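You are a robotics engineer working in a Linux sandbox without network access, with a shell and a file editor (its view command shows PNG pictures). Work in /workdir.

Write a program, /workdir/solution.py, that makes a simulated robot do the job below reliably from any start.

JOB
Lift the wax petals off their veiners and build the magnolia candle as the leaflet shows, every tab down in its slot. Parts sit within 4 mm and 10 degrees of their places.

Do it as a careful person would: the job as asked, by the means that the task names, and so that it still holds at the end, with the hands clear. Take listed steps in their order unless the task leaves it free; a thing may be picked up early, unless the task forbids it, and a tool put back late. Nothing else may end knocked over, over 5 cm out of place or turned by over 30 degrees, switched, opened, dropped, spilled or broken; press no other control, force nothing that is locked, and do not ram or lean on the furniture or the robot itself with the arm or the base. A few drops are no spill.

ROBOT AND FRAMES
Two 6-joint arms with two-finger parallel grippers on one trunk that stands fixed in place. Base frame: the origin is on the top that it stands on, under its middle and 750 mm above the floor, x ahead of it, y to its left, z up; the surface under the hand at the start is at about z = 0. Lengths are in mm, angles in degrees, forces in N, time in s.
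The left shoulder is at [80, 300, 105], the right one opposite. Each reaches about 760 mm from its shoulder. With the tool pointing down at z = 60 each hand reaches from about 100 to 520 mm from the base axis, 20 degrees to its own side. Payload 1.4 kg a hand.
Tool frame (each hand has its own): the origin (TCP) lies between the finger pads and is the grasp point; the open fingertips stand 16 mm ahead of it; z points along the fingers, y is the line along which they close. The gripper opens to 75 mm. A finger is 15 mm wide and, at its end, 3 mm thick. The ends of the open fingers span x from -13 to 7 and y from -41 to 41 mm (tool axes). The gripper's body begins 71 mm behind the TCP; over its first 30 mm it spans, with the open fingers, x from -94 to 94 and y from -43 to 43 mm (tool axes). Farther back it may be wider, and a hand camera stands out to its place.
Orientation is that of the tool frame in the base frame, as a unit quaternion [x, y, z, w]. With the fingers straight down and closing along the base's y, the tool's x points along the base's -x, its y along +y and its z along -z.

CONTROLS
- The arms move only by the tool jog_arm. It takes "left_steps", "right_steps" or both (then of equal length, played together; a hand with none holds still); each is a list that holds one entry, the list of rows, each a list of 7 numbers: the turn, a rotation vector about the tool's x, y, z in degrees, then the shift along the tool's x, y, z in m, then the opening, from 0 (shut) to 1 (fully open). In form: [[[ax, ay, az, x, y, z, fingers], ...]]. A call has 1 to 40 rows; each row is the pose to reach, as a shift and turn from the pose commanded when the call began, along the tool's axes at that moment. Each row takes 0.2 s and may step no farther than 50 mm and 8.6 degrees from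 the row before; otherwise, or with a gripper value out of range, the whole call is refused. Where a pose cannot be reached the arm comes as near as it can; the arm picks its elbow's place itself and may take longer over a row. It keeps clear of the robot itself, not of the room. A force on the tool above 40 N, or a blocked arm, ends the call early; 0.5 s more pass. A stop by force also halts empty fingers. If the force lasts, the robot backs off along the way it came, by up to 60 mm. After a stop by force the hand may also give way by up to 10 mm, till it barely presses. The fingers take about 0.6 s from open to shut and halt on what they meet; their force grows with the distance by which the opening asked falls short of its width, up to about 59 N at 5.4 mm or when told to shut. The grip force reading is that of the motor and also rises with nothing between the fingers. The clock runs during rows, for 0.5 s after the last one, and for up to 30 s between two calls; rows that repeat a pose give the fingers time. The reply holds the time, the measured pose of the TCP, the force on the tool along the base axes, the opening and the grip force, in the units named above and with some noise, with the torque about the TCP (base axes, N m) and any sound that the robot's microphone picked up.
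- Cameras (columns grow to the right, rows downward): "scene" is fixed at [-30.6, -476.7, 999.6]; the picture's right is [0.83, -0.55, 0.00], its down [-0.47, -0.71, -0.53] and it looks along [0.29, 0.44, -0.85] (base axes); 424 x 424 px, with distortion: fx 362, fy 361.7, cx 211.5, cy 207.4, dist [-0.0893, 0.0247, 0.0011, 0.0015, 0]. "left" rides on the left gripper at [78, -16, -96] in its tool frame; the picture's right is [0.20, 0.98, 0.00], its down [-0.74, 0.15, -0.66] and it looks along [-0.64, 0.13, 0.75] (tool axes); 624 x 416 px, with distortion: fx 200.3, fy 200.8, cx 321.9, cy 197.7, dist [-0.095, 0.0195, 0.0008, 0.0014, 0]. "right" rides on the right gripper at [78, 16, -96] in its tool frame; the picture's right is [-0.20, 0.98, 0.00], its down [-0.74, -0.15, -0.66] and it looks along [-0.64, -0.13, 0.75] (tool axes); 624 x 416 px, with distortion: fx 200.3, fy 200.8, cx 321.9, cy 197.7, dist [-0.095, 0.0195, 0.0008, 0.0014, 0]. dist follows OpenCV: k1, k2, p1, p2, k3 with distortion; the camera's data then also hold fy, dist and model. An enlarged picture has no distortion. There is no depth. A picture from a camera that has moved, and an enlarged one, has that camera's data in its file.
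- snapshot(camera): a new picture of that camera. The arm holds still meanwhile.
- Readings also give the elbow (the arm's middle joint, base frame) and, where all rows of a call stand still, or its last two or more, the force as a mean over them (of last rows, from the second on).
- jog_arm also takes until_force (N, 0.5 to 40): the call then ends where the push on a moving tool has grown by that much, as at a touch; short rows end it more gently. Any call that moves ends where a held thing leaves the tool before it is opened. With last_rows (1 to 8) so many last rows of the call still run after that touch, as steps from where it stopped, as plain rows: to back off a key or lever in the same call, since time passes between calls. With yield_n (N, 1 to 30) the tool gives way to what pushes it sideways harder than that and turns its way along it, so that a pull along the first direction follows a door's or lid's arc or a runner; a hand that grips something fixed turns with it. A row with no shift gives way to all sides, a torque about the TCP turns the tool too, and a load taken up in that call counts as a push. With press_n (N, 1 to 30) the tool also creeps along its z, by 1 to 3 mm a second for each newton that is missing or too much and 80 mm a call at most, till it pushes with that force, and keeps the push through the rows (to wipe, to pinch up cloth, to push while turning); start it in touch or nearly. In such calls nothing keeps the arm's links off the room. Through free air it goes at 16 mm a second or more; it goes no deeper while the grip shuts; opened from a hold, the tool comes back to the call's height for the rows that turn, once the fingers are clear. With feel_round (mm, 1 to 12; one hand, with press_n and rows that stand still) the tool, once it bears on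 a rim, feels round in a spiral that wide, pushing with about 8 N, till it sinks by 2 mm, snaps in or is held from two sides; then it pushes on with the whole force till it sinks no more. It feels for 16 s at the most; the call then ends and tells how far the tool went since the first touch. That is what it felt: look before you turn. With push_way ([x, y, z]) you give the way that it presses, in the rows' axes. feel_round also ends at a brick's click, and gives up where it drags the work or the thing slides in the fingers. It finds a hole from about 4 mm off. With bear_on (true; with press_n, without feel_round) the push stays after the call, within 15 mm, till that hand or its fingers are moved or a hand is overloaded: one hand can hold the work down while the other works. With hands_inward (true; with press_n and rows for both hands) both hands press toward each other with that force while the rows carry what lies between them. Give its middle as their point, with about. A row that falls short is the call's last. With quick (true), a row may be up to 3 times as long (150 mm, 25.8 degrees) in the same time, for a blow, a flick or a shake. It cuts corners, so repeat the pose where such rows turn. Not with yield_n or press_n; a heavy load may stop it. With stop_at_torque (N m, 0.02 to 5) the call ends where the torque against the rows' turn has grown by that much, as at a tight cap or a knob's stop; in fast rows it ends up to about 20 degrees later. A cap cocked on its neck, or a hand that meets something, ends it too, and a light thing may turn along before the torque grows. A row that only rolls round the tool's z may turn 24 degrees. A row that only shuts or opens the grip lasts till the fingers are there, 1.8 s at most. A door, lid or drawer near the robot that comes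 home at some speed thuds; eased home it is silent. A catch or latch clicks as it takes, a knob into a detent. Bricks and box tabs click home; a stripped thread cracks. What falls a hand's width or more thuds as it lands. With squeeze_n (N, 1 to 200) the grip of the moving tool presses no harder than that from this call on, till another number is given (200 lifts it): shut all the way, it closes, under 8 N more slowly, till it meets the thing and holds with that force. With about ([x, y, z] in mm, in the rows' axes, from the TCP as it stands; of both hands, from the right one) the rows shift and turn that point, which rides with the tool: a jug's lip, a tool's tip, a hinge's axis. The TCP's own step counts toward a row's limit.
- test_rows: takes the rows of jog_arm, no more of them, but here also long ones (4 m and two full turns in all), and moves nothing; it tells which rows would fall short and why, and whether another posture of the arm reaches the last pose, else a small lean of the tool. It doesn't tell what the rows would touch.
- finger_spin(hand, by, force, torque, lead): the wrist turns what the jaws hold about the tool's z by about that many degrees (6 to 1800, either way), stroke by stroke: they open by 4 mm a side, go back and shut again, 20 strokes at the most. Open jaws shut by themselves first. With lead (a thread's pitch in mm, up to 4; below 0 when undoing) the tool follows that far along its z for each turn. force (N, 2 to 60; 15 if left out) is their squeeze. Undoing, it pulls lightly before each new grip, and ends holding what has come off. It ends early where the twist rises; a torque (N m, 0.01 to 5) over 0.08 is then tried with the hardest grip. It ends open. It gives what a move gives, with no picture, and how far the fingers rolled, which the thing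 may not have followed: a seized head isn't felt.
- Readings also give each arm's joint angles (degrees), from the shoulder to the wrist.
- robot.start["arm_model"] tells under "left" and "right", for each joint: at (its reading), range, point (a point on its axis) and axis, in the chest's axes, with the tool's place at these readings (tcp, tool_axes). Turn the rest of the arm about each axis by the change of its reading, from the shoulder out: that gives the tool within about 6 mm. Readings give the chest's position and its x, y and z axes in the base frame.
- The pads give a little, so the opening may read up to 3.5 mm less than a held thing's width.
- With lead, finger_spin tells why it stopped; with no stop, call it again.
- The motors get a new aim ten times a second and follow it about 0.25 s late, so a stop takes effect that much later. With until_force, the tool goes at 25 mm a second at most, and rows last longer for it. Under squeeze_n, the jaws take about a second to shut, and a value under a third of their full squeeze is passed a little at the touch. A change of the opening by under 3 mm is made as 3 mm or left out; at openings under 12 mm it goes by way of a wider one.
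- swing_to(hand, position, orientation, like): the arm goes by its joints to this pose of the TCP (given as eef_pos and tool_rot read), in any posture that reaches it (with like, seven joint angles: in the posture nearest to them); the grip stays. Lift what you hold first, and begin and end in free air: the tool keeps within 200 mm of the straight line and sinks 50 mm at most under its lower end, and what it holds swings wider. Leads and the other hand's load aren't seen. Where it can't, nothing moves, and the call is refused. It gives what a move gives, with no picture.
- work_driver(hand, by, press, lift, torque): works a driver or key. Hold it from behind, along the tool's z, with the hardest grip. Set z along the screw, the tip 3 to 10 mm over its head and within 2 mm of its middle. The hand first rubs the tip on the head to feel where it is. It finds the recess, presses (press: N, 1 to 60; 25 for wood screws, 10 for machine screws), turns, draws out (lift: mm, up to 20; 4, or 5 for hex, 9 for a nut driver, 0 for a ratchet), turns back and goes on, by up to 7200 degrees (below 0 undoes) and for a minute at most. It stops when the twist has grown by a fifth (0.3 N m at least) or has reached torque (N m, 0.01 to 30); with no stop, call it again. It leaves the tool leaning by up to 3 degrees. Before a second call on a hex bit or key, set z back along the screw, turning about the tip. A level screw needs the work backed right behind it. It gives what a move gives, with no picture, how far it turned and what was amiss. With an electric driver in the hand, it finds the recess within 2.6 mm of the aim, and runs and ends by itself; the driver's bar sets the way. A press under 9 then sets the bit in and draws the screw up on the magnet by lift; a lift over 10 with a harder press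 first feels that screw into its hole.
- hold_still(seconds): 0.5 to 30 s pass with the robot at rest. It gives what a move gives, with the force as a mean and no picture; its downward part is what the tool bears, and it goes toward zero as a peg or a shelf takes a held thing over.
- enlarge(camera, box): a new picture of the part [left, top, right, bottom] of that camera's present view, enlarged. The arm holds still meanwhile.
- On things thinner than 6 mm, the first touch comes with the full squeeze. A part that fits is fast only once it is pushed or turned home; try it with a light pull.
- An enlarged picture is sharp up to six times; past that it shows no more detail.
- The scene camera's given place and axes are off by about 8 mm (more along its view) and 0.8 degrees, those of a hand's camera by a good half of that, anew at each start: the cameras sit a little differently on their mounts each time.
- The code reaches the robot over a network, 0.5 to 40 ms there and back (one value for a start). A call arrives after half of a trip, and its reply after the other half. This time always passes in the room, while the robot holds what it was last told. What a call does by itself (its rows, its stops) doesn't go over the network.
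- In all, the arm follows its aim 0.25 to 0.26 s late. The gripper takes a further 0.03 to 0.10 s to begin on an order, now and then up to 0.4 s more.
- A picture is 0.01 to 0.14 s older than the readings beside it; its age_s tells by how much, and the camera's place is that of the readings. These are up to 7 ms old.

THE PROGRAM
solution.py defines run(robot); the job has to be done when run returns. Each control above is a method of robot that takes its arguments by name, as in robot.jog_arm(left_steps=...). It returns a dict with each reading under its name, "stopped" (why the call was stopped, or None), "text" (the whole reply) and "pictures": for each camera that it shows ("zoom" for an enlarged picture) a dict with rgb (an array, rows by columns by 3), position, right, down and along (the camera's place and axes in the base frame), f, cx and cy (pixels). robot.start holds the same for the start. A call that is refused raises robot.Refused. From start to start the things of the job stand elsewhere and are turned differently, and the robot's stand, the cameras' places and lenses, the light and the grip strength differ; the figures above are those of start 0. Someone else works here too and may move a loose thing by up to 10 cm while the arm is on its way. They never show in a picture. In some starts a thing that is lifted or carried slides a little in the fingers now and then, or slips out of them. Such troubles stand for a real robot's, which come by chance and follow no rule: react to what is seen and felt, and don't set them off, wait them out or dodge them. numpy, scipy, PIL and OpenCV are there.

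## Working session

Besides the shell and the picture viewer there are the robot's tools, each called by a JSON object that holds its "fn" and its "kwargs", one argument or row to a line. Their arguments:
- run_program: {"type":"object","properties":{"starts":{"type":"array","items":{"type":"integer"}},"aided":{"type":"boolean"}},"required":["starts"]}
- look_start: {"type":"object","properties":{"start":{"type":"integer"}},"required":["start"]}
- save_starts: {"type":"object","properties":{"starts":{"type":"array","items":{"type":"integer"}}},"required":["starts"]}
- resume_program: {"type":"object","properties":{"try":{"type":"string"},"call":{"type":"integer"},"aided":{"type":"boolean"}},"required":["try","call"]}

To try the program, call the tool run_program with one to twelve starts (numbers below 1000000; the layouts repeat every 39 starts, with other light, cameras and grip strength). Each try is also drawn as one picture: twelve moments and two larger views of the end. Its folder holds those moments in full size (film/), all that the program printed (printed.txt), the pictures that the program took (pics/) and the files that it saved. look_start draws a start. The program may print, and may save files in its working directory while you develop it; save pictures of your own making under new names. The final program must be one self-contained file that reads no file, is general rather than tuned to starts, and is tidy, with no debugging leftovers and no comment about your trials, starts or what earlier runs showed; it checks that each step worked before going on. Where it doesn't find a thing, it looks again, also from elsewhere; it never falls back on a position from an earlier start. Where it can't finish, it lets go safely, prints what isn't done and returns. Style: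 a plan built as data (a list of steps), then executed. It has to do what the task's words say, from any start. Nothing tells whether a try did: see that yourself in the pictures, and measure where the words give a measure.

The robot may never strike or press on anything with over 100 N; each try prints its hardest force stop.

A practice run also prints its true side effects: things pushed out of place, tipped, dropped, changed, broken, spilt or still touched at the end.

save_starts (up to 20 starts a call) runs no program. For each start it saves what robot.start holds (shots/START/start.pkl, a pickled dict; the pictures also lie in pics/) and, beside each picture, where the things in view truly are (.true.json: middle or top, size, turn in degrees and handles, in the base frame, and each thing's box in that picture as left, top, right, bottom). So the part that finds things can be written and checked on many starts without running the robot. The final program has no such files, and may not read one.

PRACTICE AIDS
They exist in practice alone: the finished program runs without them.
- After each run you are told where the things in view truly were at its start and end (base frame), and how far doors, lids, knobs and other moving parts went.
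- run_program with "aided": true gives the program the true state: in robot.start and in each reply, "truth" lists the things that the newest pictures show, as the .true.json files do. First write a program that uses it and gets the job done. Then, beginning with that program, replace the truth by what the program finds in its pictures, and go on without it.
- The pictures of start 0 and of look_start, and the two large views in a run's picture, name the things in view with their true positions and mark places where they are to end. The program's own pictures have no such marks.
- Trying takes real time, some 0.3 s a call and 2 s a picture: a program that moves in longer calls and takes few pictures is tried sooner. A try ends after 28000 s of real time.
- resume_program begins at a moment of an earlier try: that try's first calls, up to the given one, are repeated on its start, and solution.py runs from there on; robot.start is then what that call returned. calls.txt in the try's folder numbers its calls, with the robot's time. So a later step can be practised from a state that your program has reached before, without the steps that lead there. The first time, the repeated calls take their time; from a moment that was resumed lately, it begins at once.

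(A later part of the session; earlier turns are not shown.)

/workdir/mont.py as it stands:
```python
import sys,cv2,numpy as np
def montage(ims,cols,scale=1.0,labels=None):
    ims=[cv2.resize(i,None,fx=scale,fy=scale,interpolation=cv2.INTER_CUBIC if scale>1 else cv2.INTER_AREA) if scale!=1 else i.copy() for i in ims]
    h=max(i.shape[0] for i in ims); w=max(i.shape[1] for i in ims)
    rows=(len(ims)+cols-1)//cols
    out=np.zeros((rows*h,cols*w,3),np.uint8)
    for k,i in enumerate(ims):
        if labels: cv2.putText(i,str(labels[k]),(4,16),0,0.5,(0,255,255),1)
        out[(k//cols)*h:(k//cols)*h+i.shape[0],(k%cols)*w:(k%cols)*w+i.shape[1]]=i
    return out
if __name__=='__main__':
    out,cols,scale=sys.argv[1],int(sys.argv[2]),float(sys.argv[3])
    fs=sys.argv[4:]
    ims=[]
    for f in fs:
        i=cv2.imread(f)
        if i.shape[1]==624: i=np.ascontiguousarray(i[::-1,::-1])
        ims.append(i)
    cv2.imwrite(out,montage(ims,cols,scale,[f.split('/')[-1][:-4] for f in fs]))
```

```bash
cd /workdir && cat parts/h_workshop.py
```

```text
# ---------------------------------------------------------------- knowing the workplace

FOLDED = np.array([0, -25, 100, 84, 0, 0.0])
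GOOD_FIT = {WHITE: 0.58, PINK: 0.58, HEART: 0.45}
FINGER_SIGHTINGS = {1: 30, 3: 55, 5: FULL_OPENING}     # the opening to show after so many sightings of the base
BASE_TIERS = ((64, 14), (42, 28), (26, 36))


@dataclass(eq=False)
class Part:
    kind: Kind
    estimate: Estimate          # in the robot's frame while loose, in the flower base's once in a slot
    slot: int = None
    inspected: bool = False
    failed: list = field(default_factory=list)      # grasps that didn't get hold of it

    @property
    def middle(self):
        return apply(self.estimate.pose, self.kind.middle)


def stamp(heights, kind, T):
    points = apply(T, np.r_[kind.skin, kind.tab.reshape(-1, 3), kind.tab.mean(1)])
    np.maximum.at(heights, cells(points), np.maximum(points[:, 2], 1))
    return heights


class Workplace:
    """What is known of the table, and the ways to learn more. One arm works while the other is folded away."""

    def __init__(self, robot):
        self.arms = [Arm(robot, name) for name in SIDES]
        self.arm, self.room, self.base = self.arms[0], Room(), None
        self.parts, self.sightings, self.overviews, self.blanks, self.searches = [], [], [], [], 0
        self.parking = {arm: FOLDED for arm in self.arms}

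    def loose(self, kind=None):
        return [part for part in self.parts if part.slot is None and kind in (None, part.kind)]

    def seated(self, kind=None):
        return [part for part in self.parts if part.slot is not None and kind in (None, part.kind)]

    def missing(self, kind):
        return len(SLOTS[kind]) - sum(part.kind is kind for part in self.parts)

    def placed(self, part):
        return part.estimate.pose if part.slot is None else self.base @ part.estimate.pose

    def bodies(self, but=None):
        return [(part.kind.mesh, self.placed(part)) for part in self.parts if part is not but]

    def obstacles(self, arm, without=()):
        heights = self.room.heights()
        for radius, height in BASE_TIERS if self.base is not None else ():
            tier = disc(self.base[:3, 3], radius)
            heights[tier] = np.maximum(heights[tier], height)
        for part in self.parts:
            if part not in without:
                stamp(heights, part.kind, self.placed(part))
        other, = (a for a in self.arms if a is not arm)
        elbow, wrist, tool = chain(other.side, self.parking[other])
        for point, radius in ((elbow, 55), (wrist, 75), (tool[:3, 3], 70)):
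            heights[disc(point, radius)] = TALL
        return Obstacles(arm, heights)

    def travel(self, q, load=None):
        arm = self.arm
        arm.follow(self.obstacles(arm).route(q, max(arm.opening, arm.width), load))

    def park(self):
        """Folds the working arm, as far to its own side as there is room."""
        arm, obstacles = self.arm, self.obstacles(self.arm)
        postures = FOLDED + np.outer([0, 30, 50, 70], [arm.side, 0, 0, 0, 0, 0])
        free = np.minimum.accumulate(obstacles.in_transit(postures, FULL_OPENING)) > 30
        self.parking[arm] = postures[max(free.sum() - 1, 0)]
        if abs(arm.q - self.parking[arm]).max() > 3:
            self.travel(self.parking[arm])

    def use(self, arm):
        if arm is not self.arm:
            self.park()
            self.arm = arm

    def fold_arms(self):
        for arm in self.arms:
            arm.synchronise()
            wide_view(arm)
            arm.follow(self.obstacles(arm).lifted(arm.q, 70) + [FOLDED])

    def view(self, target, distances, aside=(0, 0), arms=None):
        """Brings a hand's camera over the target, or that far aside of it, as nearly as can be."""
        options = []
        for arm in arms or self.arms:
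            q, eyes = self.obstacles(arm).viewpoints(target, distances, FULL_OPENING)
            cost = angle_between(eyes - target, np.r_[aside, distances[0]]) / 4 + abs(q - arm.q).max(1) / 100
            cost += 1.5 * (arm is not self.arm) + np.maximum(abs(q[:, 0]) - 60, 0) / 20
            options += [(cost[k], arm, q[k]) for k in np.argsort(cost)[:3]]
        for _, arm, q in sorted(options, key=lambda option: option[0]):
            try:
                self.use(arm)
                arm.opening = FULL_OPENING
                return self.travel(q)
            except Setback:
                continue
        raise Setback("no camera can be brought over that place")

    def sight_base(self, expected):
        """Looks for the base from here, first where it is expected; says whether it was seen."""
        arm = self.arm
        for spots in (lambda: expected, lambda: lime_spots(wide_view(arm))[:3]):
            for spot in spots():
                picture = close_view(arm, spot, 80)
                fit = find_base(picture, spot)
                if fit.score > 0.58 and angle_between(fit.pose[:3, 2], UP) < 14 and abs(fit.pose[2, 3]) < 50:
                    self.sightings.append(Sighting(picture, fit, True))
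                    self.base = calibrate(self.arms, self.sightings, fit.pose if self.base is None else self.base)
                    return True
        return False

    def locate_base(self):
        for x, y in itertools.product((320, 230, 400), (80, -80, 240, -240)):
            self.view(np.array([x, y, 0.0]), (330, 400), arms=[self.arms[y < 0]])
            if self.sight_base([]):
                return self.arms.sort(key=lambda arm: -arm.side * self.base[1, 3])
        raise Setback("the flower base is nowhere to be seen")

    def calibrate_arm(self, which):
        """Shows the base to one arm's camera from postures as unlike as can be, and the fingers too."""
        arm, middle = self.arms[which], apply(self.base, BASE_MIDDLE)
        self.use(arm)
        q, eyes = self.obstacles(arm).viewpoints(middle, (170, 230, 300, 400), FULL_OPENING)
        usable = (angle_between(eyes - middle, UP) < 50) & (abs(q[:, 0]) < 88)
        q, appeal = q[usable], -norm(eyes - middle)[usable] / 6
        novelty, seen = -norm(q[:, 3:] - [60, 0, 0]), 0
        for attempt in range(14):
            posture = q[(novelty + appeal).argmax()]
            unlike = norm((q - posture) * [2, 1.5, 1.5, 1.5, 1, 0.4])
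            novelty = np.minimum(novelty, unlike) if attempt else unlike
            try:
                self.travel(posture)
            except Setback:
                continue
            if self.sight_base([apply(self.base, BASE_MIDDLE)]):
                seen += 1
                if seen in FINGER_SIGHTINGS:
                    self.sight_fingers(FINGER_SIGHTINGS[seen])
            if seen == 8:
                break
        if seen < 4:
            raise Setback(f"the {arm.name} arm has seen too little of the flower base")
        self.room = Room()
        for picture in self.overviews:
            self.room.carve(picture, bare_table(picture))

    def sight_fingers(self, opening):
        arm = self.arm
        arm.set_fingers(opening)
        picture = close_view(arm, apply(arm.tool(), [0, 0, -5]), 50)
        fit = find_fingers(picture)
        if fit.score > 0.5:
            self.sightings.append(Sighting(picture, fit, False))
            self.base = calibrate(self.arms, self.sightings, self.base)
        self.overviews.append(wide_view(arm))
        arm.opening = FULL_OPENING

    def survey(self, which):
        """Maps one arm's half of the table, working outward from the base."""
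        arm, (x, y) = self.arms[which], self.base[:2, 3]
        self.room.seen[disc((x, y), 72)] = 0
        for row, across in enumerate(a for a in np.arange(-400, 401, 160) * arm.side if (y + a) * arm.side > -50):
            for along in (-140, 120)[::(-1) ** row]:
                self.scan(np.array([x + along, y + across, 0]), arms=[arm])

    def search(self, kind):
        """Looks the table over again, from other places each time, until no part of this kind is missing."""
        self.blanks, self.searches = [], self.searches + 1
        aside = rot("z", 137 * self.searches)[:2, 0] * 70
        targets = list(self.base[:3, 3] + grid([-150, 0, 130], np.arange(-480, 481, 160), [0]))
        while targets and self.missing(kind):
            here = self.arm.tool()[:3, 3]
            self.scan(targets.pop(int(norm(np.array(targets) - here).argmin())), aside)

    def scan(self, target, aside=(0, 0), arms=None):
        """Maps what shows round a target, and looks closely at each patch of colour that isn't accounted for."""
        try:
            self.view(target, (280, 340), aside, arms)
        except Setback:
            return
        picture = wide_view(self.arm)
        self.room.carve(picture, bare_table(picture))
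        eye, spots = picture.camera[:3, 3], colour_spots(picture)
        for kind, place in sorted(spots, key=lambda spot: list(SLOTS).index(spot[0])):
            kinds = [k for k in {kind, WHITE if kind is PINK else kind} if self.missing(k)]
            known = picture.lookup(cover_of(picture, self.bodies() + [(BASE, self.base)]), place) < 1000
            tried = sum(norm(blank - place) < 25 for blank in self.blanks)
            on_table = (self.room.seen[disc(place, 60)] == 0).mean() > 0.15
            if kinds and on_table and not known and tried < 2 and angle_between(eye - place, UP) < 42:
                if not self.identify(kinds, place):
                    self.blanks.append(place)

    def identify(self, kinds, place):
        picture = close_view(self.arm, place, 60)
        self.room.carve(picture, bare_table(picture))
        fits = [Part(kind, find_part(kind, place, [picture], self.bodies())) for kind in kinds]
        part = max(fits, key=lambda part: part.estimate.score)
        apart = all(norm(apply(self.placed(p), p.kind.middle) - part.middle) > 16 for p in self.parts)
        if part.estimate.score > GOOD_FIT[part.kind] and part.middle[2] < 75 and apart:
            self.parts.append(part)
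            return True
        return False

    def measure(self, part, degrees, mm):
        """Fits a loose part anew from here, allowing for that much error; says whether it was found."""
        kind, prior = part.kind, part.estimate.loosened(degrees, mm, part.kind.middle)
        picture = close_view(self.arm, apply(prior.pose, kind.mesh.vertices), 14)
        fit = track(picture, kind.whole, prior, cover_of(picture, self.bodies(part)), search_steps(mm))
        if fit.score > GOOD_FIT[kind] - 0.1:
            part.estimate = fit
        return fit.score > GOOD_FIT[kind] - 0.1

    def inspect(self, part):
        """Looks straight down on a loose part, for its pose and the room round it; forgets it if it isn't there."""
        kind, place = part.kind, part.middle
        self.view(place, (170, 220, 290))
        picture = close_view(self.arm, place, 75)
        self.room.carve(picture, bare_table(picture))
        others = self.bodies(part)
        fits = [track(picture, kind.whole, part.estimate.loosened(3, 3, kind.middle), cover_of(picture, others),
                      search_steps(3)), find_part(kind, place, [picture], others)]
        part.estimate = max(fits, key=lambda fit: fit.score)
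        if part.estimate.score < GOOD_FIT[kind] - 0.05:
            self.parts.remove(part)
            return self.scan(place)
        footprint = stamp(np.zeros(CELLS, np.float32), kind, part.estimate.pose)
        self.room.seen[widened(footprint, 4) > 0] = 0
        part.inspected = True


def search_steps(mm):
    """Reaches for tracking something that may be about that far from where it is expected."""
    return (6, 5, 4, 2.5, 1.5, 0.8, 0.6, 0.6) if mm > 2 else (3, 2.5, 1.5, 0.8, 0.6, 0.6)
```

```bash
cd /workdir && cat parts/i_building.py; cat exp/harness.py
```

```text
# ---------------------------------------------------------------- handling the parts

SQUEEZE = 12.0
HOVER = 28.0


def seating_error(kind, slot, T):
    """How far a part at T on the base stands above its seat, and lies off it in mm and in degrees."""
    seat = seat_of(kind, slot)
    error = inv(seat) @ T
    turn = angle_between(error[:3, 2], UP) if kind is HEART else np.degrees(norm(to_twist(error)[:3]))
    foot, middle = (apply(error, point) - point for point in (kind.foot, kind.middle))
    return foot[2], norm(middle), turn


def sits_well(part):
    height, shift, turn = seating_error(part.kind, part.slot, part.estimate.pose)
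    return height < 1.8 and shift < 4 and turn < 8.5


class Builder(Workplace):
    """Takes parts, carries them and seats them."""

    def __init__(self, robot):
        super().__init__(robot)
        self.held = self.grasp = self.grip = self.planner = None
        self.missed = []

    def taken(self, kind):
        return frozenset(part.slot for part in self.seated(kind))

    def load(self):
        return apply(self.grip.pose, self.held.kind.mesh.vertices[::3])

    def resting_places(self, kind):
        """Poses in which a part could be set down, on open table within reach."""
        heights = self.obstacles(self.arm).heights
        heights[disc(self.base[:3, 3], 90)] = TALL
        room = cv2.distanceTransform(np.uint8(heights == 0), cv2.DIST_L2, 5) * CELL
        spots, appeal = [], np.minimum(room, 70) - norm(CELL_CENTRES - self.base[:2, 3]) / 10
        appeal[(room < 48) | (CELL_CENTRES[..., 0] < 130)] = -np.inf
        while len(spots) < 12 and appeal.max() > -np.inf:
            spots.append(CELL_CENTRES.reshape(-1, 2)[appeal.argmax()])
            appeal[disc(spots[-1], 70)] = -np.inf
        R = rot("z", np.arange(0, 360, 30 * len(SPINS[kind]))) @ rot("y", kind.rest_tilt)
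        return np.concatenate([resting(kind, R, spot) for spot in spots])

    def replan(self, kind):
        self.planner = Planner(kind, self.base, self.resting_places(kind),
                               {arm: self.obstacles(arm) for arm in self.arms},
                               {arm: self.obstacles(arm, self.seated()) for arm in self.arms})

    def choose(self, kind):
        """The part to move next, with the arm, the grasp and the turn about the part's axis for it."""
        planner, taken, grasps = self.planner, self.taken(kind), GRASPS[kind]
        switching = np.array([[0.3 * (arm is not self.arm)] for arm in self.arms])
        for part in self.seated(kind):
            if not sits_well(part):
                work = planner.work[taken - {part.slot}][..., part.slot]
                return self.choose_seated(part, work + planner.taking + switching)
        cost, slot, costs = planner.restanding(taken)
        if cost < planner.adding(taken) - 0.01:
            return self.choose_seated(next(p for p in self.seated(kind) if p.slot == slot), costs + switching)
        onward, options = planner.taking + np.minimum(planner.values(taken)[0], 400) + switching, []
        for part in self.loose(kind):
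            for a, arm in enumerate(self.arms):
                obstacles = self.obstacles(arm, [part])
                for g, grasp in enumerate(grasps):
                    cost, spin = table_cost(obstacles, kind, part.estimate.pose[None], grasp)
                    doubt = sum(0.5 + (other.for_slots == grasp.for_slots) + (other is grasp) for other in part.failed)
                    options.append((cost[0] + onward[a, g] + doubt, part, arm, grasp, SPINS[kind][spin[0]]))
        cost, *choice = min(options, key=lambda option: option[0], default=[np.inf])
        if cost == np.inf:
            for part in self.loose(kind):
                part.inspected = False
            raise Setback(f"no {kind.name} can be taken")
        return choice

    def choose_seated(self, part, costs):
        if costs.min() == np.inf:
            raise Setback(f"the {part.kind.name} in slot {part.slot} can't be reached")
        a, g = np.unravel_index(costs.argmin(), costs.shape)
        arm, grasp = self.arms[a], GRASPS[part.kind][g]
        spins = slot_cost(self.planner.flower_maps[arm], part.kind, self.base, grasp)[1]
        return part, arm, grasp, SPINS[part.kind][spins[part.slot]]

    def fetch(self, kind):
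        for _ in range(8):
            if self.missing(kind):
                self.search(kind)
            for part in [part for part in self.loose(kind) if not part.inspected]:
                self.inspect(part)
            if all(part.inspected for part in self.loose(kind)):
                break
        self.replan(kind)
        part, arm, grasp, spin = self.choose(kind)
        self.use(arm)
        part.failed.append(grasp)
        if part.slot is None:
            self.pick_up(part, grasp, spin)
        else:
            self.draw_out(part, grasp, spin)
        part.failed.clear()

    def pick_up(self, part, grasp, spin):
        arm, kind = self.arm, part.kind

        def tool(height):
            T = part.estimate.pose
            floor = min(apply(T, kind.mesh.vertices)[:, 2].min(), 3)
            return raised(T @ spin @ grasp.pose, height + above_table(T @ spin @ grasp.pose, grasp, floor))

        arm.opening, part.inspected = grasp.opening, False
        self.travel(self.posture(tool(HOVER)))
        for height, degrees, mm in ((9, 2, 3), (0, 0.4, 0.7)):
            if not self.measure(part, degrees, mm):
                raise Setback(f"the {kind.name} isn't where it was")
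            arm.move(np.eye(4), tool(height))
        arm.settle(np.eye(4), tool(0), [2, 2, 2, 1.2, 1.2, 0.7])
        self.close_on(part, grasp, part.estimate.pose)

    def draw_out(self, part, grasp, spin):
        arm = self.arm
        arm.opening = grasp.width + 7
        flower = guess(self.base, 1, 2.5, BASE_MIDDLE)
        self.travel(self.posture(raised(self.placed(part) @ spin @ grasp.pose, HOVER)))
        for height in (12, 4, 0):
            flower = self.see_flower(flower, apply(flower.pose @ part.estimate.pose, part.kind.mesh.vertices))[0]
            goal = raised(flower.pose @ part.estimate.pose @ spin @ grasp.pose, height)
            arm.move(np.eye(4), goal)
            arm.settle(np.eye(4), goal, [1.5, 1.5, 1.5, 0.7, 0.7, 1])
        self.close_on(part, grasp, flower.pose @ part.estimate.pose)

    def posture(self, tool):
        q = self.arm.solve(tool)
        if margin(q) < 0:
            raise Setback(f"the {self.arm.name} arm can't reach that pose")
        return q

    def close_on(self, part, grasp, T):
        """Shuts the fingers on a part at T, lifts it and measures how it is held."""
        arm = self.arm
        self.grasp, self.grip = grasp, guess(inv(arm.tool()) @ T, 2, 1.5, part.kind.middle)
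        arm.set_fingers(0, squeeze_n=SQUEEZE)
        if not -5 < arm.width - grasp.width < 3:
            raise Setback(f"the fingers missed the {part.kind.name}")
        self.parts.remove(part)
        self.held, self.missed = part, []
        arm.follow(self.obstacles(arm).lifted(arm.q, HOVER, self.load()), pace=7)
        self.see_held(close_view(arm, apply(arm.tool(), self.load()), 14), part.kind.mesh, 6, self.bodies())

    def see_held(self, picture, mesh, degrees, others=()):
        """Measures the held part, which may have swung between the pads by about that much."""
        arm, kind = self.arm, self.held.kind
        if arm.width < self.grasp.width - 8:
            raise Setback(f"the {kind.name} has slipped from the fingers")
        cover, best = cover_of(picture, others), None
        for swing in (0, -12, 12, -25, 25):
            prior = Estimate(pose(rot("y", swing)) @ self.grip.pose, self.grip.cov)
            prior = prior.loosened([degrees / 2, degrees, degrees / 2], degrees / 4 + abs(swing) / 4,
                                   inv(prior.pose)[:3, 3])
            fit = track(picture, [(mesh, np.eye(4))], Estimate(arm.tool() @ prior.pose, prior.cov), cover,
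                        search_steps(degrees + abs(swing)))
            best = fit if best is None or fit.score > best.score + 0.05 else best
            if best.score > 0.6:
                break
        if best.score < 0.3:
            raise Setback(f"the {kind.name} can't be made out between the fingers")
        self.grip = Estimate(inv(arm.tool()) @ best.pose, best.cov, best.score)

    def see_flower(self, flower, also):
        """Measures the base by its own edges and by the parts in it, in a picture that also shows these points."""
        arm = self.arm
        rim = apply(flower.pose, rot("z", np.arange(0, 360, 45))[:, :, 0] * 50 + BASE_MIDDLE)
        picture = close_view(arm, np.r_[rim, also], 8)
        body = BASE_BODY + [(part.kind.crown, part.estimate.pose) for part in self.seated()]
        held = [(self.held.kind.mesh, arm.tool() @ self.grip.pose)] if self.held else []
        fit = track(picture, body, flower.loosened(0.4, 1, BASE_MIDDLE), cover_of(picture, held),
                    search_steps(3 * (flower.score == 0)))
        if fit.score < 0.3:
            raise Setback("the flower can't be made out")
        return fit, picture

    def deliver(self):
        kind = self.held.kind
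        grasp = Grasp(inv(self.grip.pose), self.arm.width, self.grasp.opening, 8, 0, self.grasp.for_slots)
        slot, goal = self.planner.destination(self.arm, grasp, self.taken(kind), self.missed)
        if slot is None:
            return self.set_down(goal, grasp)
        self.missed.append(slot)
        self.insert(slot, inv(self.base) @ goal)

    def set_down(self, goal, grasp):
        arm, part = self.arm, self.held
        tool = raised(goal @ grasp.pose, max(1.0, above_table(goal @ grasp.pose, grasp)))
        self.travel(self.posture(raised(tool, 20)), self.load())
        arm.move(np.eye(4), tool, pace=6)
        arm.settle(np.eye(4), tool, [3, 3, 3, 3, 3, 0.8], tries=3)
        self.let_go(grasp.opening, guess(goal, 8, 4, part.kind.middle), None)

    def let_go(self, opening, estimate, slot):
        arm, part = self.arm, self.held
        self.held, part.estimate, part.slot = None, estimate, slot
        self.parts.append(part)
        arm.set_fingers(opening)
        arm.follow(self.obstacles(arm).lifted(arm.q, HOVER), pace=7)

    def insert(self, slot, seat):
        """Lines the tab up over the slot by sight, enters it, and pushes it to the bottom."""
        arm, part, kind = self.arm, self.held, self.held.kind
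        flower = guess(self.base, 1, 2.5, BASE_MIDDLE)
        foot = lambda: self.grip.pose @ pose(at=kind.foot)
        over_mouth = lambda height: raised(flower.pose @ seat @ pose(at=kind.foot), SLOT_DEPTH + height)
        height = lambda: (inv(over_mouth(0)) @ arm.tool() @ foot())[2, 3]

        def look(mesh):
            nonlocal flower
            flower, picture = self.see_flower(flower, apply(arm.tool(), self.load()))
            self.see_held(picture, mesh, 2, [(p.kind.crown, flower.pose @ p.estimate.pose) for p in self.seated()])

        def entry():
            """The tab enters by a swing of the shoulder alone: where that starts, and its degrees per mm."""
            rate = arm.rates(foot())[3:, 1]
            return pose(at=rate * np.clip(height(), 2.5, 5) / rate[2]) @ over_mouth(0), -1 / rate[2]

        q = self.posture(over_mouth(16) @ inv(foot()))
        self.travel(([q] + self.obstacles(arm).lifted(q, 40 * bool(self.seated()), self.load()))[-1], self.load())
        for above in (16, 4)[not self.seated():]:
            look(kind.mesh)
            arm.move(foot(), over_mouth(above))
        tolerance = np.array([1.5, 1.5, 2, 0.45, 0.45, 1.2])
        for attempt in range(5):
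            look(kind.mesh)
            if (abs(arm.miss(foot(), entry()[0])) <= tolerance * (1.3 + 0.2 * attempt)).all():
                break
            arm.settle(foot(), entry()[0], tolerance)
        arm.follow([arm.q + np.eye(6)[1] * entry()[1] * (height() + 4)], pace=3, rest=1)
        look(kind.crown)
        if height() > -1.8:
            raise Setback(f"the {kind.name} didn't enter its slot")
        for beyond in (1, 1.5, 2.5, 3.5):
            arm.move(foot(), over_mouth(-SLOT_DEPTH - beyond), pace=3)
            look(kind.crown)
            if height() < 1 - SLOT_DEPTH:
                break
        else:
            raise Setback(f"the {kind.name} won't go down in its slot")
        held_at = Estimate(inv(flower.pose) @ arm.tool() @ self.grip.pose, self.grip.cov)
        self.let_go(arm.width + 6, held_at, slot)
        self.check_seated(flower, [part])

    def check_seated(self, flower, parts):
        """Measures how these parts stand on the base."""
        points = np.concatenate([apply(flower.pose @ p.estimate.pose, p.kind.mesh.vertices) for p in parts])
        flower, picture = self.see_flower(flower, points)
        for part in parts:
            others = [(p.kind.crown, flower.pose @ p.estimate.pose) for p in self.seated() if p is not part]
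            prior = guess(flower.pose @ part.estimate.pose, 2, 0.7, part.kind.foot)
            fit = track(picture, [(part.kind.crown, np.eye(4))], prior, cover_of(picture, others), search_steps(3))
            part.estimate = Estimate(inv(flower.pose) @ fit.pose, fit.cov, fit.score)

    def seat(self, kind, count):
        """Moves parts of this kind until that many of them sit well in their slots."""
        for _ in range(6):
            if not self.held and len(self.seated(kind)) >= count and all(map(sits_well, self.seated(kind))):
                return
            if not self.held:
                self.fetch(kind)
            self.deliver()
        raise Setback(f"the {kind.name} is still not seated")

    def back_off(self):
        """After a setback: gives up a hold that has failed, and takes the hand up into free air."""
        arm = self.arm
        if self.held and arm.width < self.grasp.width - 8:
            self.held = None
        if not self.held and arm.opening == 0:
            arm.set_fingers(self.grasp.opening)
        arm.follow(self.obstacles(arm).lifted(arm.q, HOVER, self.load() if self.held else None), pace=10)

    def clear_hands(self):
        if self.held:
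            self.replan(self.held.kind)
            grasp = Grasp(inv(self.grip.pose), self.arm.width, self.grasp.opening, 20, 0, False)
            self.set_down(self.planner.destination(self.arm, grasp, self.taken(self.held.kind), [])[1], grasp)
        self.park()


# ---------------------------------------------------------------- the plan

@dataclass
class Step:
    name: str
    action: object
    arguments: tuple = ()
    tries: int = 3


PLAN = [
    Step("fold the arms out of the way", Builder.fold_arms),
    Step("find the flower base", Builder.locate_base),
    Step("calibrate the nearer arm", Builder.calibrate_arm, (0,)),
    Step("calibrate the farther arm", Builder.calibrate_arm, (1,)),
    Step("survey the farther arm's side", Builder.survey, (1,)),
    Step("survey the nearer arm's side", Builder.survey, (0,)),
    *[Step(f"seat {kind.name} {count} of {len(slots)}", Builder.seat, (kind, count), tries=8)
      for kind, slots in SLOTS.items() for count in range(1, len(slots) + 1)],
    Step("take the hands clear", Builder.clear_hands),
]


def carry_out(builder, step):
    """Tries a step until it works; says whether it did."""
    for attempt in range(step.tries):
        try:
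            if attempt:
                builder.back_off()
            step.action(builder, *step.arguments)
            return True
        except Setback as setback:
            print(f"{step.name}: {setback}")
    return False


def run(robot):
    builder = Builder(robot)
    for done, step in enumerate(PLAN):
        if not carry_out(builder, step):
            carry_out(builder, Step("back off", Builder.back_off))
            carry_out(builder, PLAN[-1])
            print("Not done: " + "; ".join(step.name for step in PLAN[done:-1]))
            return
    print("The magnolia candle is built.")


# ================================================================ practice harness
import time, pickle, traceback, builtins
np.set_printoptions(precision=2, suppress=True, linewidth=200)
LIMIT=800
class _S: f=None; calls=0; t=0; n=0; last=None; b=None; depth=0; truth=None; pics=0; shots=[]; keep=[]
def log(*a):
    if _S.f is None: _S.f=open("log.txt","w")
    _S.f.write("[%d %.0fs] "%(_S.calls,_S.t)+" "*_S.depth+" ".join("%.2f"%x if isinstance(x,(float,np.floating)) else str(x) for x in a)+"\n");_S.f.flush()
def print(*a): log("PRINT",*a); builtins.print(*a)
class _Robot:
    def __init__(s,r): s.r=r;s.start=r.start;s.Refused=r.Refused
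    def __getattr__(s,name):
        def call(**k):
            _S.calls+=1
            if _S.calls>LIMIT: raise RuntimeError('call limit')
            r=getattr(s.r,name)(**k);_S.pics+=name in("snapshot","enlarge")
            if "time_s" in r: _S.t=r["time_s"];_S.last=r
            if r.get("truth"): _S.truth=r["truth"]
            if r.get("stopped"): log("STOPPED",name,r["stopped"])
            for line in r.get("text","").split("\n"):
                if any(w in line for w in("sound","thud","click","crack","short by","heard")): log("TEXT",line[:200])
            return r
        return call
def _att(T): return "yaw %.0f tilt %.1f roll %.1f"%(np.degrees(np.arctan2(-T[0,1],T[1,1])),np.degrees(np.arctan2(-T[2,0],T[2,2])),np.degrees(np.arcsin(np.clip(T[2,1],-1,1))))
def _g(G): return "%s phi %.0f side %.0f at %s"%("B" if G[0,0]>0 else "A",np.degrees(np.arctan2(G[0,2],-G[2,2])),np.degrees(np.arcsin(G[1,2])),apply(G,[0,0,FINGER_TIP]))
def _truth(kind,T):
    ts=[t for t in _S.truth or [] if kind.name in t["name"]]
    if not ts: return ""
    t=min(ts,key=lambda t:norm(np.array(t["centre"])-T[:3,3]));return "true %s yaw %s tilt %s"%(t["centre"],t["yaw"],t["tilt"])
def _wrap(cls,name,before=None,after=None):
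    f=getattr(cls,name)
    def g(s,*a,**k):
        if before: log(name,*before(s,*a,**k))
        _S.depth+=1
        try: r=f(s,*a,**k)
        finally: _S.depth-=1
        if after: log(name,"->",*after(s,r,*a,**k))
        return r
    setattr(cls,name,g)
_track=track
def track(picture,body,prior,cover,*a,**k):
    fit=_track(picture,body,prior,cover,*a,**k)
    if getattr(picture,"call",None) is None: picture.call=_S.calls;picture.fits={};_flush();_S.shots.append(picture)
    key=body[0][0]
    if key not in picture.fits or fit.score>picture.fits[key][0].score or key in(WHITE.crown,PINK.crown): picture.fits[key]=(fit,body,cover,prior)
    return fit
def _flush():
    for p in _S.shots:
        rec=dict(q=p.q,offsets=p.arm.offsets,mount=p.arm.mount,way=p.way,command=p.command,arm=p.arm.name,camera=p.camera,tool=p.arm.tool(p.q),width=p.width,focal=p.focal,centre=p.centre,balance=p.arm.balance,jpg=cv2.imencode(".jpg",p.rgb[:,:,::-1],[1,97,cv2.IMWRITE_JPEG_SAMPLING_FACTOR,cv2.IMWRITE_JPEG_SAMPLING_FACTOR_444])[1],call=p.call,fits=[])
        for fit,body,cover,prior in p.fits.values():
            names=[("base" if m is BASE else next((k.name+(" crown" if m is k.crown else "") for k in SLOTS if m in(k.mesh,k.crown)),"fingers"),P) for m,P in body]
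            rec["fits"].append(dict(body=names,pose=fit.pose,score=fit.score,prior=(prior.pose,prior.cov),uv=np.float32(p.project(apply(fit.pose,visible_outline(p,body,fit.pose,cover)[0])))))
        with open("shots.pkl","ab") as f: pickle.dump(rec,f)
    _S.shots.clear()
def _force(s): return np.array(_S.last[s.arm.name+"_wrist_force"])
_wrap(Builder,"sight_base",after=lambda s,r,e:(s.arm.name,r,s.arm.q.round(),s.base[:2,3] if r else "",heading(s.base) if r else "",s.arm.offsets))
_wrap(Builder,"scan",before=lambda s,t,*a,**k:(t,))
_wrap(Builder,"identify",after=lambda s,r,k,p:(p,)+((s.parts[-1].kind.name,s.parts[-1].estimate.score,s.parts[-1].estimate.pose[:3,3],_att(s.parts[-1].estimate.pose)) if r else ("no",)))
_wrap(Builder,"inspect",after=lambda s,r,p:(s.arm.name,p.kind.name,p in s.parts,p.estimate.score,p.estimate.pose[:3,3],_att(p.estimate.pose),"low",apply(p.estimate.pose,p.kind.mesh.vertices)[:,2].min(),_truth(p.kind,p.estimate.pose)))
_wrap(Builder,"choose",after=lambda s,r,k:(k.name,r[0].slot,r[0].estimate.pose[:3,3],r[1].name,_g(r[2].pose),"" if r[2].for_slots else "TAB","left %.1f"%s.planner.to_finish[s.taken(k)]))
_wrap(Builder,"measure",after=lambda s,r,p,*a:(r,p.estimate.score,p.estimate.pose[:3,3],_att(p.estimate.pose),"low",apply(p.estimate.pose,p.kind.mesh.vertices)[:,2].min()))
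_wrap(Builder,"close_on",before=lambda s,p,g,T:(s.arm.q.round(),_g(inv(T)@s.arm.tool()),"F",_force(s)))
_wrap(Builder,"see_held",after=lambda s,r,*a:(s.grip.score,"w",s.arm.width,_g(inv(s.grip.pose)),*((lambda T:("foot",apply(T,s.held.kind.foot),_att(T)))(inv(_S.flower.pose@SLOTS[s.held.kind][_S.slot])@s.arm.tool()@s.grip.pose) if _S.slot is not None else ()),"F",_force(s)))
def _fl(s,r,*a): _S.flower=r[0];return (r[0].score,to_twist(inv(s.base)@r[0].pose)*np.r_[[57.3]*3,1,1,1])
_wrap(Builder,"see_flower",after=_fl)
def _ins(s,slot,seat): _S.slot=slot;return (slot,)
_S.slot=None
_wrap(Builder,"insert",before=_ins)
def _fe(s,k): _S.slot=None;return (k.name,"cpu %.0f pics %d"%(time.process_time(),_S.pics))
_wrap(Builder,"fetch",before=_fe)
_wrap(Builder,"set_down",before=lambda s,goal,g:(goal[:3,3],_att(goal)))
_wrap(Builder,"check_seated",after=lambda s,r,f,ps:[x for p in ps for x in(p.kind.name,p.slot,p.estimate.score,np.array(seating_error(p.kind,p.slot,p.estimate.pose)),_att(inv(SLOTS[p.kind][p.slot])@p.estimate.pose),_truth(p.kind,s.placed(p)))])
_wrap(Builder,"back_off",before=lambda s:(s.arm.width,))
_wrap(Arm,"settle",after=lambda s,r,f,g,*a,**k:(r,s.miss(f,g)))
_S.way={}
_rd=Arm.read
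def _read(s,r):
    q=getattr(s,"q",None);_rd(s,r)
    if q is not None:
        w=_S.way.setdefault(s.name,np.zeros(6));w[:]=np.clip(w+s.q-q,-.5,.5)
Arm.read=_read
_pi=Picture.__init__
def _pinit(s,arm,data):
    _pi(s,arm,data)
    s.way=_S.way.get(arm.name,np.zeros(6)).copy();s.command=arm.command
Picture.__init__=_pinit
MOCK=__name__=="lib"
_run=run
def run(robot):
    try: _run(_Robot(robot))
    except Exception: log(traceback.format_exc());builtins.print(traceback.format_exc()[-600:])
    _flush();log("END cpu %.0f pics %d"%(time.process_time(),_S.pics))
```

```bash
cd /workdir && ls runs | tail -12 && ls runs/*015*8* | head -30; cat ins.sh; cat shot.py; ls exp
```

```text
012_start4
012_start5
012_start8
013_start0
013_start3
013_start5
014_start0
014_start3
015_start0
015_start3
015_start5
015_start8
calls.txt
film
film.png
log.txt
pics
printed.txt
shots.pkl
solution.py
#!/bin/bash
# ins.sh RUN from to
awk -v a=$2 -v b=$3 '{n=substr($1,2)+0; if(n>=a&&n<=b)print}' /workdir/runs/$1/log.txt | sed 's/ [0-9]*s\]/]/;s/see_held ->/H/;s/see_flower ->/Fl/;s/  */ /g' | cut -c1-${W:-150}
#!/usr/bin/env python3
"""shot.py RUN call call ... [-n no overlay] [-s scale] [-c cols]"""
import sys,pickle,cv2,numpy as np,glob
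from mont import montage
def load(run):
    out={}
    with open((run if run.startswith('/') else '/workdir/runs/'+run)+'/shots.pkl','rb') as f:
        while 1:
            try: r=pickle.load(f);out[r['call']]=r
            except EOFError: return out
def image(r,overlay=True,scale=1):
    im=cv2.resize(cv2.imdecode(r['jpg'],1),None,fx=scale,fy=scale,interpolation=cv2.INTER_CUBIC)
    if overlay:
        for c,f in zip([(255,0,0),(0,0,255),(0,255,255),(255,255,0),(255,0,255)]*9,r['fits']):
            for u in f['uv']: cv2.circle(im,tuple(np.round(((u+.5)*scale-.5)*16).astype(int)),14,c,-1,cv2.LINE_AA,4)
    return np.ascontiguousarray(im[::-1,::-1])
if __name__=='__main__':
    a=sys.argv[1:];ov='-n' not in a;a=[x for x in a if x!='-n'];sc,cols=1,3
    if '-s' in a: i=a.index('-s');sc=float(a[i+1]);del a[i:i+2]
    if '-c' in a: i=a.index('-c');cols=int(a[i+1]);del a[i:i+2]
    ims=[];lab=[]
    for x in a:
        if '_' in x or '/' in x: S=load(x);continue
        c=max(k for k in S if k<=int(x));ims.append(image(S[c],ov,sc));lab.append('%d '%c+' '.join('%.2f'%f['score'] for f in S[c]['fits']))
    cv2.imwrite('/workdir/v/s.png',montage(ims,min(cols,len(ims)),1,lab))
armerr.py
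armfit.py
base0.py
basefit.py
cal.pkl
clear.py
cover.py
data.py
e1.py
e2.py
e3.py
e4.py
e5.py
e6.py
fing.py
fing2.py
fits_h.pkl
fits_ph.pkl
fits_w.pkl
harness.py
mock.py
petal0.py
petalfit.py
pink.npy
r1.py
replay.py
shapefit.py
small.py
t1.py
t2.py
t3.py
t4.py
t5.py
t6.py
vis.py
white.npy
```

```bash
cd /workdir && grep -n "inspect\|identify\|choose\|PRINT\|TEXT\|STOPPED\|close_on\|set_down\|check_seated" runs/015_start8/log.txt | cut -c1-190 | head -130
```

```text
20:[83 158s]  identify -> [141.2   -2.83   6.56] white petal 0.82 [163.2   27.82  13.36] yaw -128 tilt 38.7 roll -0.3
21:[84 158s]  identify -> [276.21 102.92   6.56] white petal 0.70 [253.38 101.68  17.29] yaw -0 tilt 1.7 roll -0.2
23:[87 161s]  identify -> [455.13  47.85   6.56] white petal 0.78 [494.    52.71  11.06] yaw -179 tilt 26.8 roll -2.1
24:[88 161s]  identify -> [397.85 175.3    6.56] white petal 0.83 [394.76 142.69  11.74] yaw 80 tilt 36.1 roll -30.6
25:[89 161s]  identify -> [457.05 -29.28   6.56] white petal 0.86 [429.04 -38.99   8.84] yaw -4 tilt 39.3 roll 0.1
29:[97 174s]  identify -> [ 158.66 -188.65    4.68] pink petal 0.83 [ 193.17 -182.12    8.28] yaw -173 tilt 59.8 roll -0.6
30:[98 174s]  identify -> [ 338.17 -234.46    4.68] pink petal 0.78 [ 325.03 -263.07    6.78] yaw 64 tilt 59.3 roll 0.6
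32:[101 178s]  identify -> [ 489.28 -250.67    4.68] pink petal 0.89 [ 459.62 -262.74    7.73] yaw 20 tilt 59.8 roll 0.2
36:[109 190s]  identify -> [ 123.02 -484.72   28.45] heart 0.67 [ 125.51 -479.64   12.88] yaw 1 tilt 0.2 roll -0.0
37:[110 190s]  identify -> [ 186.57 -501.34    4.68] pink petal 0.92 [ 185.29 -526.51    8.97] yaw 84 tilt 59.7 roll 0.1
40:[115 198s]  identify -> [ 268.23 -576.35    4.68] pink petal 0.84 [ 302.5  -589.24   14.11] yaw 154 tilt 62.1 roll 0.5
43:[120 207s]  inspect -> right white petal True 0.93 [164.95  29.02  15.05] yaw -128 tilt 39.4 roll -1.0 low 3.34 true [148.0, 3.0, 2.0] yaw -128.0 tilt 39
44:[122 210s]  inspect -> right white petal True 0.86 [258.79 102.38  21.75] yaw -0 tilt 2.4 roll 0.9 low 8.09 true [284.0, 100.0, 27.0] yaw 0.0 tilt 2
45:[125 218s]  inspect -> right white petal True 0.87 [498.09  51.74  16.66] yaw -178 tilt 27.9 roll -0.6 low 3.80 true [466.0, 47.0, 9.0] yaw -178.0 tilt 28
46:[130 233s]  inspect -> left white petal True 0.84 [392.   140.39  11.9 ] yaw 79 tilt 35.7 roll -30.6 low -1.56 true [405.0, 167.0, 6.0] yaw 59.0 tilt 46
47:[134 244s]  inspect -> left white petal True 0.93 [432.81 -39.87  14.32] yaw -4 tilt 39.0 roll 0.1 low 2.64 true [460.0, -46.0, 2.0] yaw -4.0 tilt 39
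48:[134 244s]  choose -> white petal None [164.95  29.02  15.05] right B phi 0 side 0 at [31.49 -0.   20.38]  left 5.2
52:[142 260s]  close_on [ 82. -10. 144.  10. -19.  24.] B phi -0 side 0 at [31.91  0.14 20.58] F [0.3 0.4 0.8]
67:[161 282s]  check_seated -> white petal 3 0.77 [0.23 2.27 3.79] yaw 0 tilt 3.8 roll -0.1 true [316.0, -213.0, 39.0] yaw -108.0 tilt 4
69:[161 282s]  choose -> white petal None [258.79 102.38  21.75] right A phi 24 side 0 at [35.29  0.   21.19]  left 4.2
73:[166 289s]  close_on [ 63.  39.  68.  63. -20.  61.] A phi 24 side -0 at [36.15 -0.48 21.38] F [2.5 4.  0.7]
90:[184 309s]  check_seated -> white petal 4 0.78 [-0.33  2.6   3.41] yaw 0 tilt 3.4 roll 0.1 true [385.0, -191.0, 39.0] yaw -36.0 tilt 4
92:[184 309s]  choose -> white petal None [498.09  51.74  16.66] right B phi 0 side 0 at [31.49 -0.   20.38]  left 3.1
96:[189 316s]  close_on [ 45.  47.  60.  51. -19.  38.] B phi 0 side 0 at [32.35 -0.08 20.19] F [4.2 5.  1. ]
113:[209 338s]  check_seated -> white petal 1 0.91 [0.35 2.32 3.93] yaw 0 tilt 3.9 roll 0.3 true [316.0, -97.0, 39.0] yaw 108.0 tilt 4
115:[209 338s]  choose -> white petal None [432.81 -39.87  14.32] right A phi 67 side 0 at [ -0.69   0.   -11.61] TAB left 2.1
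119:[214 346s]  close_on [ 40.  28.  94.  36. -19.  39.] A phi 67 side -0 at [ -1.47   0.49 -11.92] F [-1.4 -0.3  2.6]
121:[217 350s] set_down [ 202.23 -126.11   11.68] yaw 120 tilt 39.4 roll 0.0
124:[224 368s]  inspect -> right white petal True 0.96 [ 201.49 -127.37   13.69] yaw 120 tilt 38.9 roll 0.5 low 1.98 true [188.0, -103.0, 2.0] yaw 119.0 tilt 39
125:[224 368s]  choose -> white petal None [ 201.49 -127.37   13.69] right A phi 16 side 0 at [34.4   0.   20.79]  left 2.1
129:[231 376s]  close_on [ 78.  21. 112.  65. -15. -41.] A phi 17 side 0 at [33.98 -0.05 20.83] F [-0.3  0.4 -0.1]
149:[253 400s]  check_seated -> white petal 0 0.89 [-0.06  2.27  3.45] yaw 0 tilt 3.4 roll 0.2 true [385.0, -119.0, 39.0] yaw 36.0 tilt 4
151:[253 400s]  choose -> white petal None [392.   140.39  11.9 ] left B phi 39 side 0 at [  0.5   -0.   -13.67] TAB left 1.0
155:[266 421s]  close_on [-41.  12. 124.  18.  18.  64.] B phi 39 side 1 at [ -1.65  -1.53 -11.49] F [-2.5  0.8  3.6]
157:[269 426s] set_down [186.23 146.11  11.68] yaw -120 tilt 39.4 roll 0.0
160:[277 443s]  inspect -> left white petal True 0.83 [188.08 144.99  12.08] yaw -120 tilt 38.2 roll 0.0 low 0.31 true [176.0, 119.0, 2.0] yaw -120.0 tilt 39
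161:[277 443s]  choose -> white petal None [188.08 144.99  12.08] right B phi 0 side 0 at [31.49 -0.   20.38]  left 1.0
165:[284 457s]  close_on [ 78.  14. 120.   8. -11.  14.] B phi -0 side -0 at [32.39  0.37 20.79] F [-1.4  0.4  2. ]
179:[300 476s]  check_seated -> white petal 2 0.95 [0.54 2.27 3.83] yaw 0 tilt 3.8 roll -0.1 true [273.0, -155.0, 39.0] yaw 180.0 tilt 4
181:[302 481s]  inspect -> right heart True 0.55 [ 120.38 -477.36   12.94] yaw 1 tilt 0.0 roll 0.0 low 0.03 true [125.0, -478.0, 26.0] yaw -159.0 tilt 0
182:[302 481s]  choose -> heart None [ 120.38 -477.36   12.94] right A phi 0 side 0 at [0.5 0.  8. ]  left 1.0
186:[307 488s]  close_on [-71.  -5. 130.  55.  -2.   7.] A phi 0 side -0 at [ 0.53 -0.6   8.28] F [-0.8  0.8  1.8]
200:[323 507s]  check_seated -> heart 0 0.68 [-1.38  1.53  0.58] yaw 20 tilt 0.5 roll -0.4 true [335.0, -155.0, 50.0] yaw -141.0 tilt 0
202:[325 510s]  inspect -> right pink petal True 0.91 [ 193.28 -184.32    7.97] yaw -173 tilt 58.5 roll -0.4 low -0.15 true [170.0, -188.0, 2.0] yaw -173.0 tilt 59
203:[327 512s]  inspect -> right pink petal True 0.94 [ 324.67 -268.97    6.96] yaw 63 tilt 59.3 roll 0.4 low -1.02 true [334.0, -248.0, 2.0] yaw 63.0 tilt 59
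204:[329 514s]  inspect -> right pink petal True 0.91 [ 456.23 -260.55    7.45] yaw 21 tilt 59.9 roll 0.2 low -0.42 true [477.0, -255.0, 2.0] yaw 20.0 tilt 59
205:[331 518s]  inspect -> right pink petal True 0.89 [ 179.18 -525.43   10.18] yaw 83 tilt 60.1 roll 0.6 low 2.21 true [186.0, -504.0, 2.0] yaw 83.0 tilt 59
206:[333 523s]  inspect -> right pink petal True 0.91 [ 299.35 -588.52   10.47] yaw 153 tilt 59.8 roll 0.6 low 2.57 true [280.0, -576.0, 2.0] yaw 153.0 tilt 59
207:[333 523s]  choose -> pink petal None [ 193.28 -184.32    7.97] right B phi 16 side 0 at [22.85 -0.   31.26]  left 8.0
208:[333 523s] PRINT seat pink petal 1 of 5: no free way for the right arm
211:[336 530s]  inspect -> right pink petal True 0.88 [ 190.56 -185.09    9.13] yaw -173 tilt 58.2 roll -0.4 low 0.95 true [170.0, -188.0, 2.0] yaw -173.0 tilt 59
212:[336 530s]  choose -> pink petal None [ 299.35 -588.52   10.47] right B phi 28 side 0 at [23.67 -0.   31.48]  left 8.0
216:[341 539s]  close_on [-57.   2. 130.  19.  14. -27.] B phi 28 side 0 at [22.59  0.48 32.89] F [-1.2 -0.7  1.8]
238:[369 570s]  check_seated -> pink petal 4 0.78 [-0.71  3.13  5.  ] yaw 0 tilt 5.0 roll -0.1 true [346.0, -189.0, 52.0] yaw -72.0 tilt 4
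240:[369 570s]  choose -> pink petal None [ 179.18 -525.43   10.18] right B phi 10 side 0 at [22.43 -0.   31.22]  left 6.6
244:[376 583s]  close_on [-29. -24. 157.  24. -47.  57.] B phi 10 side -0 at [20.51 -0.16 31.46] F [0.4 0.3 0.1]
258:[393 604s]  check_seated -> pink petal 2 0.84 [-0.51  2.54  4.31] yaw -0 tilt 4.3 roll 0.2 true [306.0, -134.0, 52.0] yaw 144.0 tilt 4
260:[393 604s]  choose -> pink petal None [ 456.23 -260.55    7.45] right A phi 88 side 0 at [ 1.1   0.   -7.49] TAB left 5.1
264:[398 612s]  close_on [  4.  15. 114.  24.   7. -15.] A phi 87 side 0 at [ 0.1   1.44 -7.85] F [-0.1  0.1  5.4]
266:[401 616s] set_down [ 183.11 -395.29    7.87] yaw -120 tilt 59.8 roll 0.0
269:[409 635s]  inspect -> right pink petal True 0.90 [ 182.5  -394.73    8.6 ] yaw -121 tilt 58.6 roll -0.5 low 0.49 true [174.0, -415.0, 2.0] yaw -121.0 tilt 59
270:[409 635s]  choose -> pink petal None [ 182.5  -394.73    8.6 ] right A phi 28 side 0 at [24.55  0.   31.95]  left 5.1
274:[420 650s]  close_on [-81.  13. 129.  63.  18.  35.] A phi 28 side -0 at [22.67 -1.09 32.16] F [-0.4  2.1  3. ]
294:[442 676s]  check_seated -> pink petal 0 0.78 [-0.45  2.46  3.12] yaw 1 tilt 2.8 roll 1.0 true [371.0, -156.0, 52.0] yaw 0.0 tilt 4
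296:[442 676s]  choose -> pink petal None [ 190.56 -185.09    9.13] right B phi 46 side 0 at [24.76 -0.   32.11]  left 3.8
298:[444 681s] PRINT seat pink petal 4 of 5: the pink petal isn't where it was
302:[450 690s]    identify -> [ 133.16 -105.55    4.68] pink petal 0.67 [151.8  -83.91  10.51] yaw -124 tilt 64.5 roll -38.2
303:[450 690s]  inspect -> right pink petal False 0.00 [ 190.57 -185.11    9.13] yaw -173 tilt 58.2 roll -0.4 low 0.95 true [136.0, -101.0, 10.0] yaw -129.0 tilt 131
304:[452 693s]  inspect -> right pink petal True 0.63 [151.04 -80.32   7.15] yaw -129 tilt 60.4 roll 0.4 low -1.12 true [136.0, -101.0, 10.0] yaw -129.0 tilt 131
305:[452 693s]  choose -> pink petal None [151.04 -80.32   7.15] right B phi 52 side 0 at [25.08 -0.   32.39]  left 3.8
307:[454 697s] PRINT seat pink petal 4 of 5: the pink petal isn't where it was
310:[457 702s]  inspect -> right pink petal True 0.54 [150.69 -81.49   6.93] yaw -129 tilt 59.8 roll -0.2 low -0.95 true [136.0, -101.0, 10.0] yaw -129.0 tilt 131
311:[457 702s]  choose -> pink petal None [150.69 -81.49   6.93] right B phi 46 side 0 at [24.76 -0.   32.11]  left 3.8
313:[459 706s] PRINT seat pink petal 4 of 5: the pink petal isn't where it was
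316:[462 710s]  inspect -> right pink petal True 0.55 [150.61 -81.27   6.49] yaw -129 tilt 60.0 roll -1.3 low -1.44 true [136.0, -101.0, 10.0] yaw -129.0 tilt 131
317:[462 710s]  choose -> pink petal None [ 324.67 -268.97    6.96] right A phi 88 side 0 at [ 1.1   0.   -7.49] TAB left 3.8
321:[467 718s]  close_on [ -3.  -4. 134.  39.  25. -64.] A phi 88 side 0 at [ 0.91  0.1  -6.88] F [ 0.8 -2.   2. ]
323:[470 722s] set_down [ 174.   -327.77    7.87] yaw -90 tilt 59.8 roll 0.0
326:[477 740s]  inspect -> right pink petal True 0.93 [ 172.77 -327.3     7.96] yaw -91 tilt 58.8 roll -0.6 low -0.12 true [174.0, -351.0, 2.0] yaw -92.0 tilt 59
327:[477 740s]  choose -> pink petal None [ 172.77 -327.3     7.96] right A phi 28 side 0 at [24.55  0.   31.95]  left 3.8
331:[485 750s]  close_on [-61.  11. 133.  65.  14.  27.] A phi 28 side 0 at [22.51 -0.81 31.81] F [-0.6  0.3  0.8]
345:[502 773s]  check_seated -> pink petal 1 0.68 [-0.38  1.85  2.82] yaw 2 tilt 2.3 roll 0.2 true [346.0, -121.0, 52.0] yaw 72.0 tilt 4
347:[502 773s]  choose -> pink petal None [150.61 -81.27   6.49] right B phi 60 side 0 at [ 2.74 -0.   -9.35] TAB left 2.4
349:[504 778s] PRINT seat pink petal 5 of 5: the pink petal isn't where it was
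352:[507 782s]  inspect -> right pink petal True 0.59 [150.78 -81.26   6.38] yaw -126 tilt 46.9 roll 17.1 low -4.26 true [136.0, -101.0, 10.0] yaw -129.0 tilt 131
353:[507 782s]  choose -> pink petal None [150.78 -81.26   6.38] right B phi 4 side 0 at [22.01 -0.   31.22]  left 2.4
354:[507 782s] PRINT seat pink petal 5 of 5: no free way for the right arm
357:[510 786s]  inspect -> right pink petal True 0.58 [150.7  -80.45   4.48] yaw -127 tilt 47.2 roll 15.7 low -6.10 true [136.0, -101.0, 10.0] yaw -129.0 tilt 131
358:[510 786s]  choose -> pink petal None [150.7  -80.45   4.48] right B phi 4 side 0 at [22.01 -0.   31.22]  left 2.4
359:[510 786s] PRINT seat pink petal 5 of 5: no free way for the right arm
362:[513 791s]  inspect -> right pink petal True 0.62 [150.36 -80.98   3.6 ] yaw -129 tilt 47.0 roll -3.2 low -6.50 true [136.0, -101.0, 10.0] yaw -129.0 tilt 131
363:[513 791s]  choose -> pink petal None [150.36 -80.98   3.6 ] right B phi 10 side 0 at [22.43 -0.   31.22]  left 2.4
365:[515 795s] PRINT seat pink petal 5 of 5: the pink petal isn't where it was
368:[518 800s]  inspect -> right pink petal True 0.53 [150.39 -81.42   6.85] yaw -129 tilt 59.8 roll -0.2 low -1.02 true [136.0, -101.0, 10.0] yaw -129.0 tilt 131
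369:[518 800s]  choose -> pink petal None [150.39 -81.42   6.85] right B phi 75 side 0 at [ 1.35 -0.   -8.28] TAB left 2.4
371:[520 804s] PRINT seat pink petal 5 of 5: the pink petal isn't where it was
374:[523 808s]  inspect -> right pink petal True 0.57 [151.15 -80.9    7.22] yaw -129 tilt 60.1 roll -0.1 low -0.75 true [136.0, -101.0, 10.0] yaw -129.0 tilt 131
375:[523 808s]  choose -> pink petal None [151.15 -80.9    7.22] left A phi 88 side 0 at [ 1.1   0.   -7.49] TAB left 2.4
377:[527 819s] PRINT seat pink petal 5 of 5: the pink petal isn't where it was
381:[533 829s]    identify -> [ 138.14 -102.86    4.68] pink petal 0.59 [151.37 -83.49   4.15] yaw -130 tilt 43.6 roll -4.1
382:[533 829s]  inspect -> left pink petal False 0.52 [150.76 -82.67   8.64] yaw -129 tilt 59.5 roll -1.6 low 0.61 true [136.0, -101.0, 10.0] yaw -129.0 tilt 131
383:[535 831s]  inspect -> left pink petal True 0.61 [149.64 -84.31   5.47] yaw -130 tilt 44.1 roll -6.0 low -5.18 true [136.0, -101.0, 10.0] yaw -129.0 tilt 131
384:[535 831s]  choose -> pink petal None [149.64 -84.31   5.47] right B phi 4 side 0 at [22.01 -0.   31.22]  left 2.4
386:[539 844s] PRINT seat pink petal 5 of 5: the pink petal isn't where it was
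389:[542 851s]  inspect -> right pink petal True 0.57 [150.95 -80.93   6.53] yaw -129 tilt 59.9 roll -0.3 low -1.34 true [136.0, -101.0, 10.0] yaw -129.0 tilt 131
390:[542 851s]  choose -> pink petal None [150.95 -80.93   6.53] right B phi 52 side 0 at [25.08 -0.   32.39]  left 2.4
392:[544 854s] PRINT seat pink petal 5 of 5: the pink petal isn't where it was
394:[546 861s] PRINT Not done: seat pink petal 5 of 5
```

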